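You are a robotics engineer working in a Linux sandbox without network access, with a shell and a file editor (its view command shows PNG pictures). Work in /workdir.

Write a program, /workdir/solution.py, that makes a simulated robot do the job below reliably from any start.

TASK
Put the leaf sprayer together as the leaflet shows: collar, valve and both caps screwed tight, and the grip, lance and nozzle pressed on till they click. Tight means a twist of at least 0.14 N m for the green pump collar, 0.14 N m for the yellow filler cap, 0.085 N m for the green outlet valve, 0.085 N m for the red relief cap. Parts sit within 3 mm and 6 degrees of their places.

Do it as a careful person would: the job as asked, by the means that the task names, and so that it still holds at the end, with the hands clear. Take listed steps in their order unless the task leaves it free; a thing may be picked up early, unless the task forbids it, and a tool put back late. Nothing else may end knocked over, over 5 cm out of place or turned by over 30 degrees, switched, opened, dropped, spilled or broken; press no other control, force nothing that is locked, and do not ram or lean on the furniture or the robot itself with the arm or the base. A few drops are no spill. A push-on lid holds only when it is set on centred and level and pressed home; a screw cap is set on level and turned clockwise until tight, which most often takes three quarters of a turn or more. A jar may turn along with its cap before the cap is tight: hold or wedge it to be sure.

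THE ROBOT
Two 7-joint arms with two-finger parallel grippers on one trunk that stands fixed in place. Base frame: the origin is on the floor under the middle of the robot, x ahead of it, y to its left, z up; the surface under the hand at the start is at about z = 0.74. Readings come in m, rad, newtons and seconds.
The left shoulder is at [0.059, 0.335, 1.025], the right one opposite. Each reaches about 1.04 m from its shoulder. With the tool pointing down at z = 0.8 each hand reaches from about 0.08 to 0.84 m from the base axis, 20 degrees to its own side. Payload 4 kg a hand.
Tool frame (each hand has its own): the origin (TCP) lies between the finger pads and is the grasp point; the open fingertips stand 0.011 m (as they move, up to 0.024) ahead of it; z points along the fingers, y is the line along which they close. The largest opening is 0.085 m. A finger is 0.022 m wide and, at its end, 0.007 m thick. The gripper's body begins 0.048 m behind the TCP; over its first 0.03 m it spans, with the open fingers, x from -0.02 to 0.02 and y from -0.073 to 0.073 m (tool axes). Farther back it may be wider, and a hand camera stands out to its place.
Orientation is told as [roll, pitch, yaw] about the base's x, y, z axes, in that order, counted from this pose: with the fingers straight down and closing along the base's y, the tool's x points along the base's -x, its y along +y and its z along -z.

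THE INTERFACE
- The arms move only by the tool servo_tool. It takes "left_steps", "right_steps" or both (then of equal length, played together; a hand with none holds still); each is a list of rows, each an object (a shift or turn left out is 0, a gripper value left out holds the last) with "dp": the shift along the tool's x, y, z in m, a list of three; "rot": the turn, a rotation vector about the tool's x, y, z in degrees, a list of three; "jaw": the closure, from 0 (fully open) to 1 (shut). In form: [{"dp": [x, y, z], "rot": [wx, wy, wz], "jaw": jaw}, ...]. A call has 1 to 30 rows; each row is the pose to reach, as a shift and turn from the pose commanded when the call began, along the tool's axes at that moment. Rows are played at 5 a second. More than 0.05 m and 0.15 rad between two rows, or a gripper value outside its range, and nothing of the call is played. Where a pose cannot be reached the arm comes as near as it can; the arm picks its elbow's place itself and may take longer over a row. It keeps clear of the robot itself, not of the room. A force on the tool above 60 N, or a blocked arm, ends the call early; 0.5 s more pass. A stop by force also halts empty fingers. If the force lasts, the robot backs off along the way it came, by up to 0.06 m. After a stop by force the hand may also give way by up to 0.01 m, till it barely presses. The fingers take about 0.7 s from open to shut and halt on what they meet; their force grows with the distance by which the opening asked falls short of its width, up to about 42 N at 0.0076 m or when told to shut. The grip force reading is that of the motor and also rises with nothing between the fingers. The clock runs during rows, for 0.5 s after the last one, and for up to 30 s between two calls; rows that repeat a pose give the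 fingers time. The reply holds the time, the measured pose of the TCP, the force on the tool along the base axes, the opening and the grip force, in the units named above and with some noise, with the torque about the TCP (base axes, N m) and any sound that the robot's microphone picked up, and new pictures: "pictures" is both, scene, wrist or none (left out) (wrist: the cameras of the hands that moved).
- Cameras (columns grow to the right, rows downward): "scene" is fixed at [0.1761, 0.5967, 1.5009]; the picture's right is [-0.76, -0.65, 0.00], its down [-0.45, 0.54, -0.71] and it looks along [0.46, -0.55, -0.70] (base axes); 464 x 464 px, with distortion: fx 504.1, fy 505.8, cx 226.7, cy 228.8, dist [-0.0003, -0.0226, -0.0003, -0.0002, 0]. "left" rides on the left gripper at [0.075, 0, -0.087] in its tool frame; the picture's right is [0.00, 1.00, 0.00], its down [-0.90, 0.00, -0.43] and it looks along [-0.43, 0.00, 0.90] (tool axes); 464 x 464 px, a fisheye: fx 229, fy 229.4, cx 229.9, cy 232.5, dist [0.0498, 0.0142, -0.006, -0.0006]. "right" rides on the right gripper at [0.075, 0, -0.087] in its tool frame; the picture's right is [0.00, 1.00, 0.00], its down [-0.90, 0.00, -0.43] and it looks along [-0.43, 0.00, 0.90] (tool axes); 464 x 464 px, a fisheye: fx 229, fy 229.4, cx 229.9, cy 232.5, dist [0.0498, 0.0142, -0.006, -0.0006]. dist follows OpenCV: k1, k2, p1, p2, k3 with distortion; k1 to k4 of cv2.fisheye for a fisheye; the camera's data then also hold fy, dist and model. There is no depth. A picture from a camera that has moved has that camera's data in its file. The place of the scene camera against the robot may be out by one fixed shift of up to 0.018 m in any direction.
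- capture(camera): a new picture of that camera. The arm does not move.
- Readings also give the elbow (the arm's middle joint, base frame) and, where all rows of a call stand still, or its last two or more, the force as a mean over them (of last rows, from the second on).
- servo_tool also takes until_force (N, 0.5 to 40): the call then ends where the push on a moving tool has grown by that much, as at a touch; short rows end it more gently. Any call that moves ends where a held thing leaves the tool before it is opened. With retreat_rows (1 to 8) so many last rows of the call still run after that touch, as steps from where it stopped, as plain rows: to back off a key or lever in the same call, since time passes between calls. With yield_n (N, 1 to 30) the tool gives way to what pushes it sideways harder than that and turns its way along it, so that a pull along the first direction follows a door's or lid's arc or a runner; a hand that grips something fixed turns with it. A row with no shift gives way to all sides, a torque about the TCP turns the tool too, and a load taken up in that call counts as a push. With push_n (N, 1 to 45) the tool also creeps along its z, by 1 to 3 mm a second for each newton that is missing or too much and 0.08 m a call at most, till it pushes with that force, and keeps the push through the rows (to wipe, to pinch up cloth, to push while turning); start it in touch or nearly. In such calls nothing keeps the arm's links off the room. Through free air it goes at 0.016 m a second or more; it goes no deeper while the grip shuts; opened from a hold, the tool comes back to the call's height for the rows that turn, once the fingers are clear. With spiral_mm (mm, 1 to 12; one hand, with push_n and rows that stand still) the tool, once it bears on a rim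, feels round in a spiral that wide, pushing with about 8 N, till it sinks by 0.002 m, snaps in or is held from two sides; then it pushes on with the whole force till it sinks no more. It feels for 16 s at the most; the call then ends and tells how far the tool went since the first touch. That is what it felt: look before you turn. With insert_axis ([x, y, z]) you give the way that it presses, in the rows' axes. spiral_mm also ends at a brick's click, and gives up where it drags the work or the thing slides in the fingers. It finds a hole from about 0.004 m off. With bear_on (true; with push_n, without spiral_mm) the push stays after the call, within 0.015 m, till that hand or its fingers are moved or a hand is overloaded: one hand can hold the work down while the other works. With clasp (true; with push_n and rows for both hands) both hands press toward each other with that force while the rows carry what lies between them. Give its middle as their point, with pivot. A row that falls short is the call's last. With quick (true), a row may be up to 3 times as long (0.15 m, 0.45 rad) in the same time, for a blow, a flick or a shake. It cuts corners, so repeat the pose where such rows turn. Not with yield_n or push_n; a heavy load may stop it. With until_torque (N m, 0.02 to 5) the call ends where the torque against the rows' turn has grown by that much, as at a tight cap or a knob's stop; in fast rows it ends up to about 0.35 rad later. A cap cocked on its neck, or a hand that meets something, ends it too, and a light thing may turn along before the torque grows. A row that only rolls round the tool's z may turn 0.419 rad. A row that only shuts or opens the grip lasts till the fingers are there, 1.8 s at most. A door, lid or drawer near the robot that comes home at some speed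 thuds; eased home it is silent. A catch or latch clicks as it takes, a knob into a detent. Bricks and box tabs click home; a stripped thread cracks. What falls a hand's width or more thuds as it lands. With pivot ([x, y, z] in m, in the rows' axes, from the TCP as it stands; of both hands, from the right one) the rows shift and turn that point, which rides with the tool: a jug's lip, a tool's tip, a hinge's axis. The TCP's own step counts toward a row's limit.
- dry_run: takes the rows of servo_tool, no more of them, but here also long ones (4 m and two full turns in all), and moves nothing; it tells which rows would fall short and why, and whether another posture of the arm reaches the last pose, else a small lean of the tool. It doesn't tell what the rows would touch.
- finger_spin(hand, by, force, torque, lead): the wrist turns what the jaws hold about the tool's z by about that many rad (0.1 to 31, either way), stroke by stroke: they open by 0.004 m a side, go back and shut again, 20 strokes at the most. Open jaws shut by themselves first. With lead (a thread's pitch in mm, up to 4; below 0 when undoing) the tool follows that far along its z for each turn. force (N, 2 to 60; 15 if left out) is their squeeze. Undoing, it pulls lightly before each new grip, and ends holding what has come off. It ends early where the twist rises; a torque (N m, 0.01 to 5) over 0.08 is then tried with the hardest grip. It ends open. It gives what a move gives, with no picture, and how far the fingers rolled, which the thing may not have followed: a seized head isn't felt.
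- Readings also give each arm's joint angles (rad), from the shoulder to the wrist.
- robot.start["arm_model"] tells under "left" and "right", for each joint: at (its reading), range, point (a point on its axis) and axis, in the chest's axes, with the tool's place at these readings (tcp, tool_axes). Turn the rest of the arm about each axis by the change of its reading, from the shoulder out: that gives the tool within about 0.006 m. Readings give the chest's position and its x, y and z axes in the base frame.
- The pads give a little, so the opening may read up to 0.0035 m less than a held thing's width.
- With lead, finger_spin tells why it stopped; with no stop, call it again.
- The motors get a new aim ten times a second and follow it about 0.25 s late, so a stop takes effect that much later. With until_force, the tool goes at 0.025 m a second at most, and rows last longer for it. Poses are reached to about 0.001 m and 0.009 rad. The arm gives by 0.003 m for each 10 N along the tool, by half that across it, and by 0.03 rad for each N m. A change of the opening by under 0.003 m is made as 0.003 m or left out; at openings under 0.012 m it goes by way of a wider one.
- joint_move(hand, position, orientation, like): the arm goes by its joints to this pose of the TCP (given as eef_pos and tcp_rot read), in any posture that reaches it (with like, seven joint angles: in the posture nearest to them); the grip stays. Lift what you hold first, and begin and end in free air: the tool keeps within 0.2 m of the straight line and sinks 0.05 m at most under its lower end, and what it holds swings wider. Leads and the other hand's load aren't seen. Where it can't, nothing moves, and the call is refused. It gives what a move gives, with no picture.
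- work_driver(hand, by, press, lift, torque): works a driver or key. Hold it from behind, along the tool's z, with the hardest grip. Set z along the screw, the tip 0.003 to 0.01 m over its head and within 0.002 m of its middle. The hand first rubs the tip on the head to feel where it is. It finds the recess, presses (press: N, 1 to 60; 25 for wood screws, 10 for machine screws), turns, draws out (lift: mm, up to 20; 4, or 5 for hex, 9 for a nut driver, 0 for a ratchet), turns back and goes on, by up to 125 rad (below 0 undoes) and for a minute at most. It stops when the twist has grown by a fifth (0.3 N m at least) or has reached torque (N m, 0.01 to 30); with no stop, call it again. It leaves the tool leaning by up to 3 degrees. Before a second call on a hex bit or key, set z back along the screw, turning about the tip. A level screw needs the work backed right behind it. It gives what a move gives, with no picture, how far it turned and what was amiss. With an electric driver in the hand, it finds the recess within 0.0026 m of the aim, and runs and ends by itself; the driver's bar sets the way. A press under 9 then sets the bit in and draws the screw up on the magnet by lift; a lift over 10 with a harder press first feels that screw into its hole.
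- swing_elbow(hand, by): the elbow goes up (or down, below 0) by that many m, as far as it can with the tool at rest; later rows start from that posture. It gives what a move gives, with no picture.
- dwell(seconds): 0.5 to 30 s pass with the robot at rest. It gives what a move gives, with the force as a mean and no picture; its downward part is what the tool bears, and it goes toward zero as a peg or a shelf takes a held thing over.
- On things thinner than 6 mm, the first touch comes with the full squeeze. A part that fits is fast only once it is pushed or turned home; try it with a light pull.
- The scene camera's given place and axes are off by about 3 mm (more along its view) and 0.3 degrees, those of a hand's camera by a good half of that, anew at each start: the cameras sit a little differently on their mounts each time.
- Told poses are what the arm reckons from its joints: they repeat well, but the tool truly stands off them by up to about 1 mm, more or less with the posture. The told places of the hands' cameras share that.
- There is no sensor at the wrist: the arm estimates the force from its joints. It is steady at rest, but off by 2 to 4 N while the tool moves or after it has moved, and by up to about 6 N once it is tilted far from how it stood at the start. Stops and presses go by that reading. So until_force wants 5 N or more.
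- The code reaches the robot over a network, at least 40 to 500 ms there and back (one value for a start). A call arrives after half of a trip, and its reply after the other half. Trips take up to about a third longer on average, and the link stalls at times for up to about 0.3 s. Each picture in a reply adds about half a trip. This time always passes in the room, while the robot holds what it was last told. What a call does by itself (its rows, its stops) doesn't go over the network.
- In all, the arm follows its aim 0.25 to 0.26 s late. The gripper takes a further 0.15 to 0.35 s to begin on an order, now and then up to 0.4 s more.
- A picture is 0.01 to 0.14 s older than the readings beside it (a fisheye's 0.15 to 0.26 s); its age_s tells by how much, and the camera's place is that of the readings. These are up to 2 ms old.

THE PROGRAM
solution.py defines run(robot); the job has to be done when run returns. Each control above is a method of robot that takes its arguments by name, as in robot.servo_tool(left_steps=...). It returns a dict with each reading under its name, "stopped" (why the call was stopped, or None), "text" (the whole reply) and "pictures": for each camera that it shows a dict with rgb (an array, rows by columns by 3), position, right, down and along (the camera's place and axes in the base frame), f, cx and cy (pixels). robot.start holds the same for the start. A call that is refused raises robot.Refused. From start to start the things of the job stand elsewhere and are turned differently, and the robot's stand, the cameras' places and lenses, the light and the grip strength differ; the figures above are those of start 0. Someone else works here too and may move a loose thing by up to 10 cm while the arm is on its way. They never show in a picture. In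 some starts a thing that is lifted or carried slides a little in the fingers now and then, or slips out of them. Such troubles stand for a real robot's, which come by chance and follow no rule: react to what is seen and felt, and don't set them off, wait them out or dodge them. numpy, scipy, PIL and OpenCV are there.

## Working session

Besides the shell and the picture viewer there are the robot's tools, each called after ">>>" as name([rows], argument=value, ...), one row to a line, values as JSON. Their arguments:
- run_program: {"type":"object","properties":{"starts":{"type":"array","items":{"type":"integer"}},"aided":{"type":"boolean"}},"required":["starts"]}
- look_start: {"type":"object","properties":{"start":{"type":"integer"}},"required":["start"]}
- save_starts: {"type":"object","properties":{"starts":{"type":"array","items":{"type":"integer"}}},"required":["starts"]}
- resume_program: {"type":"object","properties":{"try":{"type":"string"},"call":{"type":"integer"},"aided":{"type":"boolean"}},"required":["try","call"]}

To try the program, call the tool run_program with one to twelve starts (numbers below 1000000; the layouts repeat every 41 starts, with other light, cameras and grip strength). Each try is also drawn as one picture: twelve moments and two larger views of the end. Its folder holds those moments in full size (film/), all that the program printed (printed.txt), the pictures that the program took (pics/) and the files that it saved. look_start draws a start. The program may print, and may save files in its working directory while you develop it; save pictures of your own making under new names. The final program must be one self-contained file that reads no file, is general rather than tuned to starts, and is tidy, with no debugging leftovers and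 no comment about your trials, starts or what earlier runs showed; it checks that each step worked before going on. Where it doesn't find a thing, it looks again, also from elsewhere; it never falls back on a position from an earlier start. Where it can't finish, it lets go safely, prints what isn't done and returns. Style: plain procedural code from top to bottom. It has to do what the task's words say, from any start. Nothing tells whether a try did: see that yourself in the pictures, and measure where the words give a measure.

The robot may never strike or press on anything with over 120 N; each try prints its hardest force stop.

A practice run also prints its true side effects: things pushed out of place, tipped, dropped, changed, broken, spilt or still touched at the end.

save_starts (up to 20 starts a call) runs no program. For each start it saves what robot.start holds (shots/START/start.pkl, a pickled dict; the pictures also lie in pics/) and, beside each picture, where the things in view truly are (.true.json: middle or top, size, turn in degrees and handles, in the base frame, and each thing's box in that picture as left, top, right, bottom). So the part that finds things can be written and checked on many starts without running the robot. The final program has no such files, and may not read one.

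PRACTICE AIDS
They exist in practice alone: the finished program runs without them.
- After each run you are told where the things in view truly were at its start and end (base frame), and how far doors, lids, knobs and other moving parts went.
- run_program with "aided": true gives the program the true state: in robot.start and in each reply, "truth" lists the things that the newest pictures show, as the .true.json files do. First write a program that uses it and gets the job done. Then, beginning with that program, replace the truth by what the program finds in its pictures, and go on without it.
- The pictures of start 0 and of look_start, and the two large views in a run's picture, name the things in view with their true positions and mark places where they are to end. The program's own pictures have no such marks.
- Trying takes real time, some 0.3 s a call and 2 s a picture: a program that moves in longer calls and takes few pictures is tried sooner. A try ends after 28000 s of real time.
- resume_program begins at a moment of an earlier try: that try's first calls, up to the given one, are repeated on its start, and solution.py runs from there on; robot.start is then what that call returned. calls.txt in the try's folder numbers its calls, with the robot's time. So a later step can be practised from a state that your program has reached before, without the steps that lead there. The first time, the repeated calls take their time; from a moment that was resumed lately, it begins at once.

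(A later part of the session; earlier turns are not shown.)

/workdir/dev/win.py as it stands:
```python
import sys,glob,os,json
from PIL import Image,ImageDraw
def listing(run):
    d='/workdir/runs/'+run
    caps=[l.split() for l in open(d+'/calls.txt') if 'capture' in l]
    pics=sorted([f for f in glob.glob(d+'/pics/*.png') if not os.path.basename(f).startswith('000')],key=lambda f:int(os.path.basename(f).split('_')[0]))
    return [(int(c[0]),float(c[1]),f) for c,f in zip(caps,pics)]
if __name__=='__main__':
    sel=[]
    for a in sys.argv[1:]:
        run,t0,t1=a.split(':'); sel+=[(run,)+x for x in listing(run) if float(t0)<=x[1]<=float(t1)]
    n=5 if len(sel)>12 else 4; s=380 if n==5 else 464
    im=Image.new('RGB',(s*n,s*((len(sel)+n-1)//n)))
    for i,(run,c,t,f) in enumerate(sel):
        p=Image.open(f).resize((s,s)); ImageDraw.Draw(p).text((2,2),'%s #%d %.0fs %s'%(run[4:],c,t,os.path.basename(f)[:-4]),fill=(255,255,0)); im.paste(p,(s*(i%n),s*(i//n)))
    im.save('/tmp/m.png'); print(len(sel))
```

View /tmp/m.png

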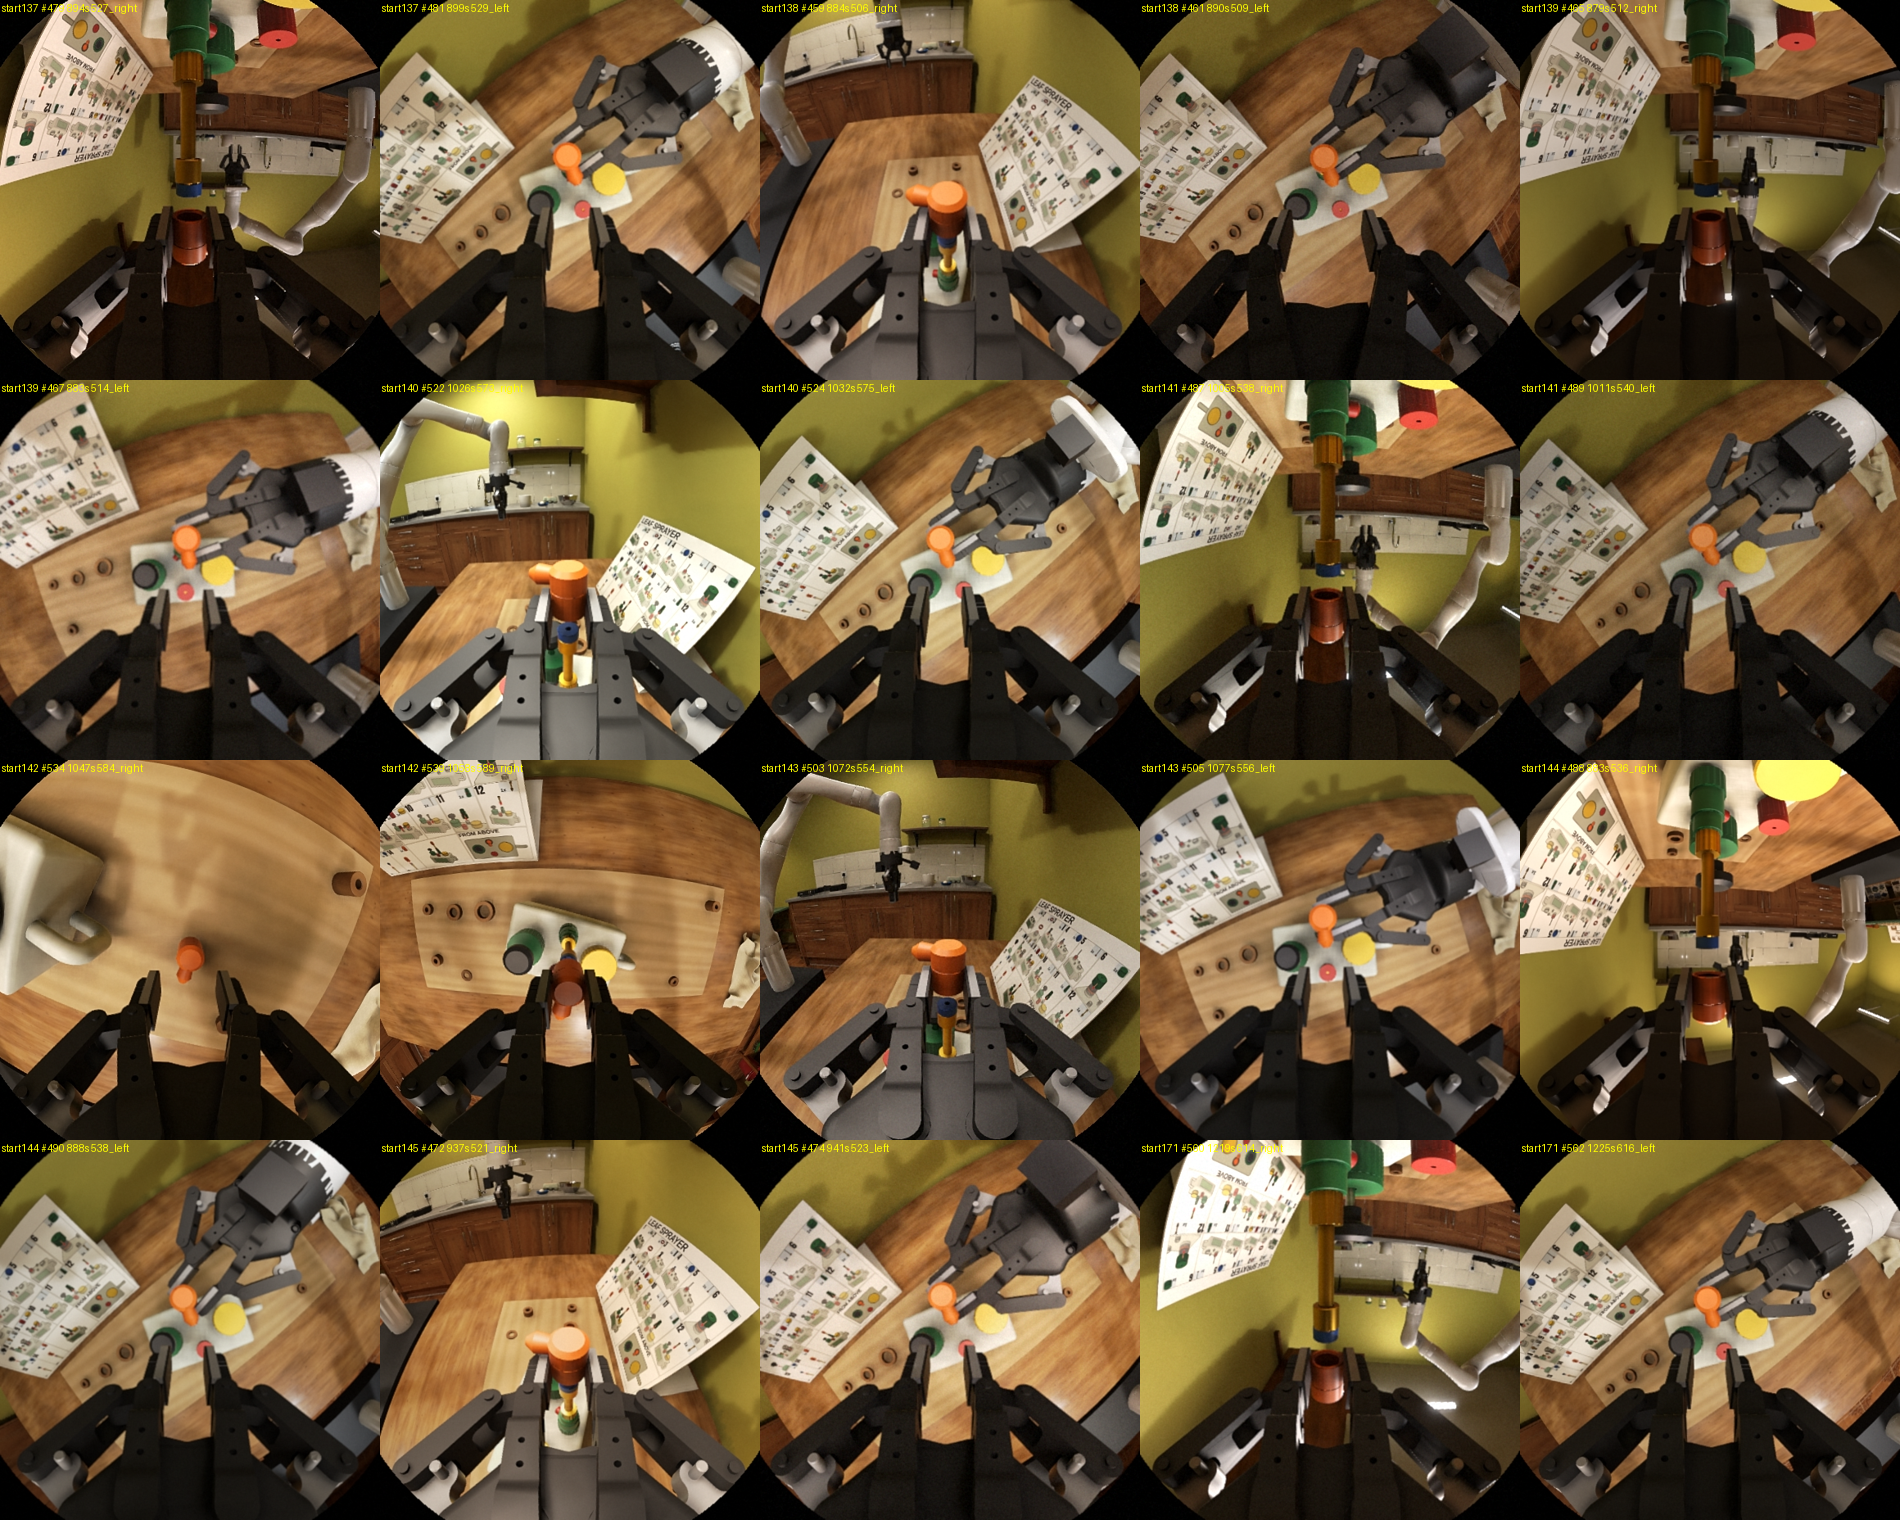

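```bash
cd /workdir && sed -n 625,668p solution.py && sed -n 1685,1720p solution.py && for s in 139 142 143 171; do echo == $s; ls runs/036_start$s/film | tr '\n' ' '; echo; grep -n finger_spin runs/036_start$s/calls.txt | tr '\n' ';'; echo; done
```

```text
    limits = np.abs([JOINT_LIMITS, q_start, q_goal]).max(0)
    for beyond, lean, level in itertools.product((0.04, np.inf), (-90, 0, 14, 28), TABLE_TOP + CRUISING_HEIGHTS):
        A, B = raised(hand, start, points, level, lean), raised(hand, goal, points, level, lean)
        qa, qb = posture(hand, A, q_start), posture(hand, B, q_goal)
        if (np.abs([qa, qb]) > limits + beyond).any():
            continue
        across = [T if by_joints else raised(hand, T, points, level) for T in swing(hand, A, qa, qb)]
        up, across, down = line(start, A), thinned(A, across + [B]), line(B, goal)
        fine = (T for P, Q in zip([A] + across, across) for T in line(P, Q, 20, 5))
        if (min(map(headroom, up + across + down)) > overhead
                and is_free(start, up, points, solids, 10) and is_free(B, down, points, solids, 10)
                and all(clearance(blanket, carry(T, points), 60) > margin for T in fine)):
            return up, across, down, qb
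    raise Trouble("no free way for the %s hand" % hand)


def drive(hand, goal, width, by_joints):
    """Follows a free way to the goal, by the joints where the arm has to change its posture. True if it gets there."""
    q = posture(hand, goal)
    q = posture(hand, goal, beyond=1) if q is None else q
    if q is None:
        raise Trouble("the %s hand does not reach its place" % hand)
    by_joints = by_joints or q[5] * joints(hand)[5] < 0 or joints(hand)[1] < 0
    up, across, down, q = route(hand, goal, q, np.vstack([load(hand), load(hand, width)]), by_joints)
    if by_joints:
        unhindered = play(hand, up)
        if unhindered:
            rpy = Rotation.from_matrix((across[-1] @ DOWNWARD)[:3, :3]).as_euler("xyz")
            order("joint_move", hand=hand, position=(across[-1][:3, 3] / 1000).tolist(), orientation=rpy.tolist(),
                  like=q.tolist())
            state.aim[hand] = across[-1]
            unhindered = not state.reading["stopped"] and play(hand, down + [goal], width)
    else:
        way = up + across + down
        way = [T for before, T in zip([state.aim[hand]] + way, way) if max(gap(before, T)) > 0.01]
        unhindered = play(hand, way + [goal], width)
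    there = settle(hand)
    if not unhindered:
        raise Trouble("the %s hand was stopped on its way" % hand)
    return there


def travel(hand, goal, width=None):
    """Takes the hand to the goal after the other hand has made room. A goal that it fails at is shunned after that."""


def take(name, plan):
    """Measures a loose part from nearby, grips it and lifts it."""
    hand, before = plan.hand, state.loose[name]
    travel(hand, backed(before @ plan.grasp, 45), plan.width + plan.extra)
    if not look_closely(name, photograph(hand)):
        raise miss(name, "the %s is not where it was")
    tool = state.loose[name] @ plan.grasp
    far, bent = gap(before @ plan.grasp, tool)
    if far > 8 or bent > 10 or crowding(tool, plan.width, plan.extra, obstacles(name), bold=True) is None:
        raise Trouble("the %s lies otherwise than it seemed" % name)
    if feel(hand, backed(tool, 36), tool) > 2.5:
        glide(hand, backed(tool, 45))
        raise miss(name, "the fingers met something on their way to the %s")
    set_jaws(hand, 0)
    if not holds(hand, plan.width):
        let_go(hand, max(plan.width + plan.extra - opening(hand), 8))
        raise miss(name, "the fingers missed the %s")
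    state.held[hand], state.width, state.misses[name] = (name, inverse(plan.grasp)), plan.width, []
    del state.loose[name]
    glide(hand, shifted(state.aim[hand], 35 * Z), step=15)


def check_hold(hand, margin):
    """Looks how the part sits in the fingers. Gives the picture."""
    picture, name = photograph(hand), state.held[hand][0]
    if not holds(hand, state.width):
        raise Trouble("the %s has slipped" % name)
    look_in_hand(hand, picture, margin)
    return picture


def tool_for(hand, T):
    """The tool's pose that brings the held part to T; a round part may keep its turn about its axis."""
    name, H = state.held[hand]
== 139
00_0s.png 01_25s.png 02_94s.png 03_122s.png 04_159s.png 05_205s.png 06_293s.png 07_375s.png 08_466s.png 09_580s.png 10_803s.png 11_904s.png 

== 142
00_0s.png 01_42s.png 02_91s.png 03_132s.png 04_178s.png 05_268s.png 06_338s.png 07_471s.png 08_593s.png 09_819s.png 10_964s.png 11_1075s.png 

== 143
00_0s.png 01_44s.png 02_92s.png 03_139s.png 04_207s.png 05_267s.png 06_373s.png 07_461s.png 08_636s.png 09_876s.png 10_972s.png 11_1101s.png 

== 171
00_0s.png 01_40s.png 02_104s.png 03_154s.png 04_223s.png 05_316s.png 06_395s.png 07_545s.png 08_755s.png 09_943s.png 10_1104s.png 11_1255s.png 
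```

```bash
cd /workdir && python dev/win.py 036_start171:60:260
```

```text
22
```

View /tmp/m.png

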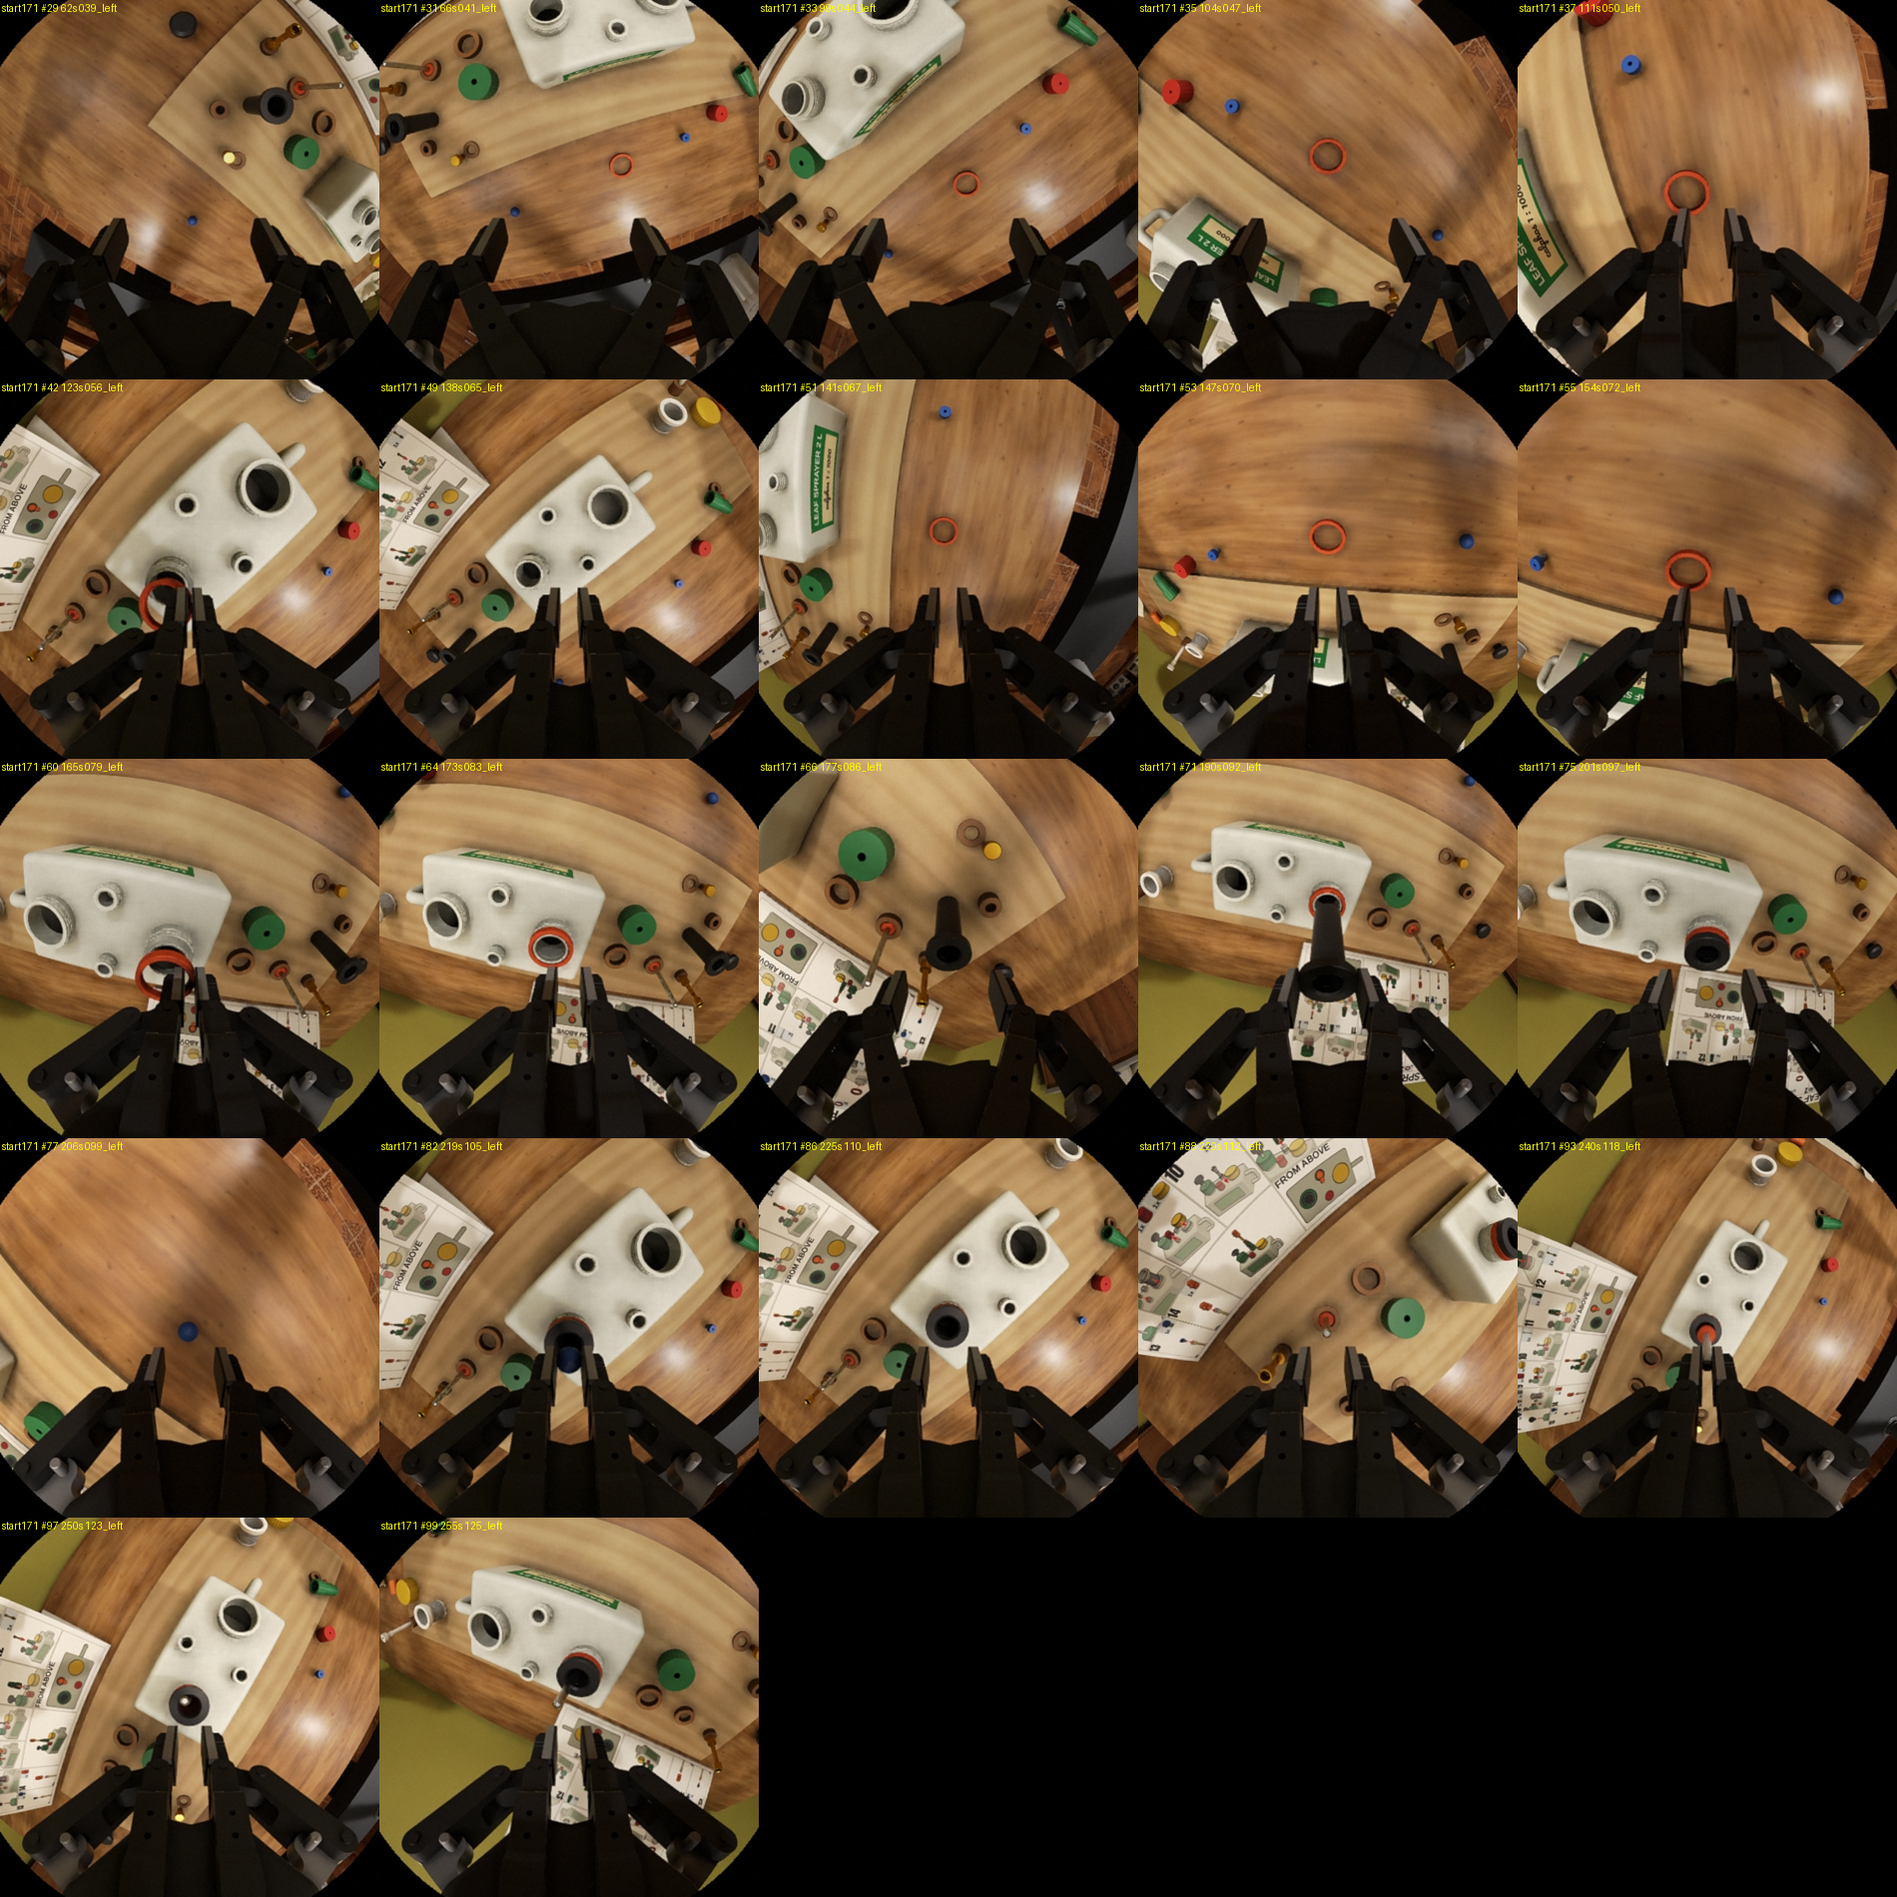

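```bash
cd /workdir && python dev/win.py 036_start142:480:700 && cp /tmp/m.png /tmp/m142.png && python dev/win.py 036_start139:560:720 && cp /tmp/m.png /tmp/m139.png && python dev/win.py 036_start143:420:680 && cp /tmp/m.png /tmp/m143.png
```

```text
35
24
35
```

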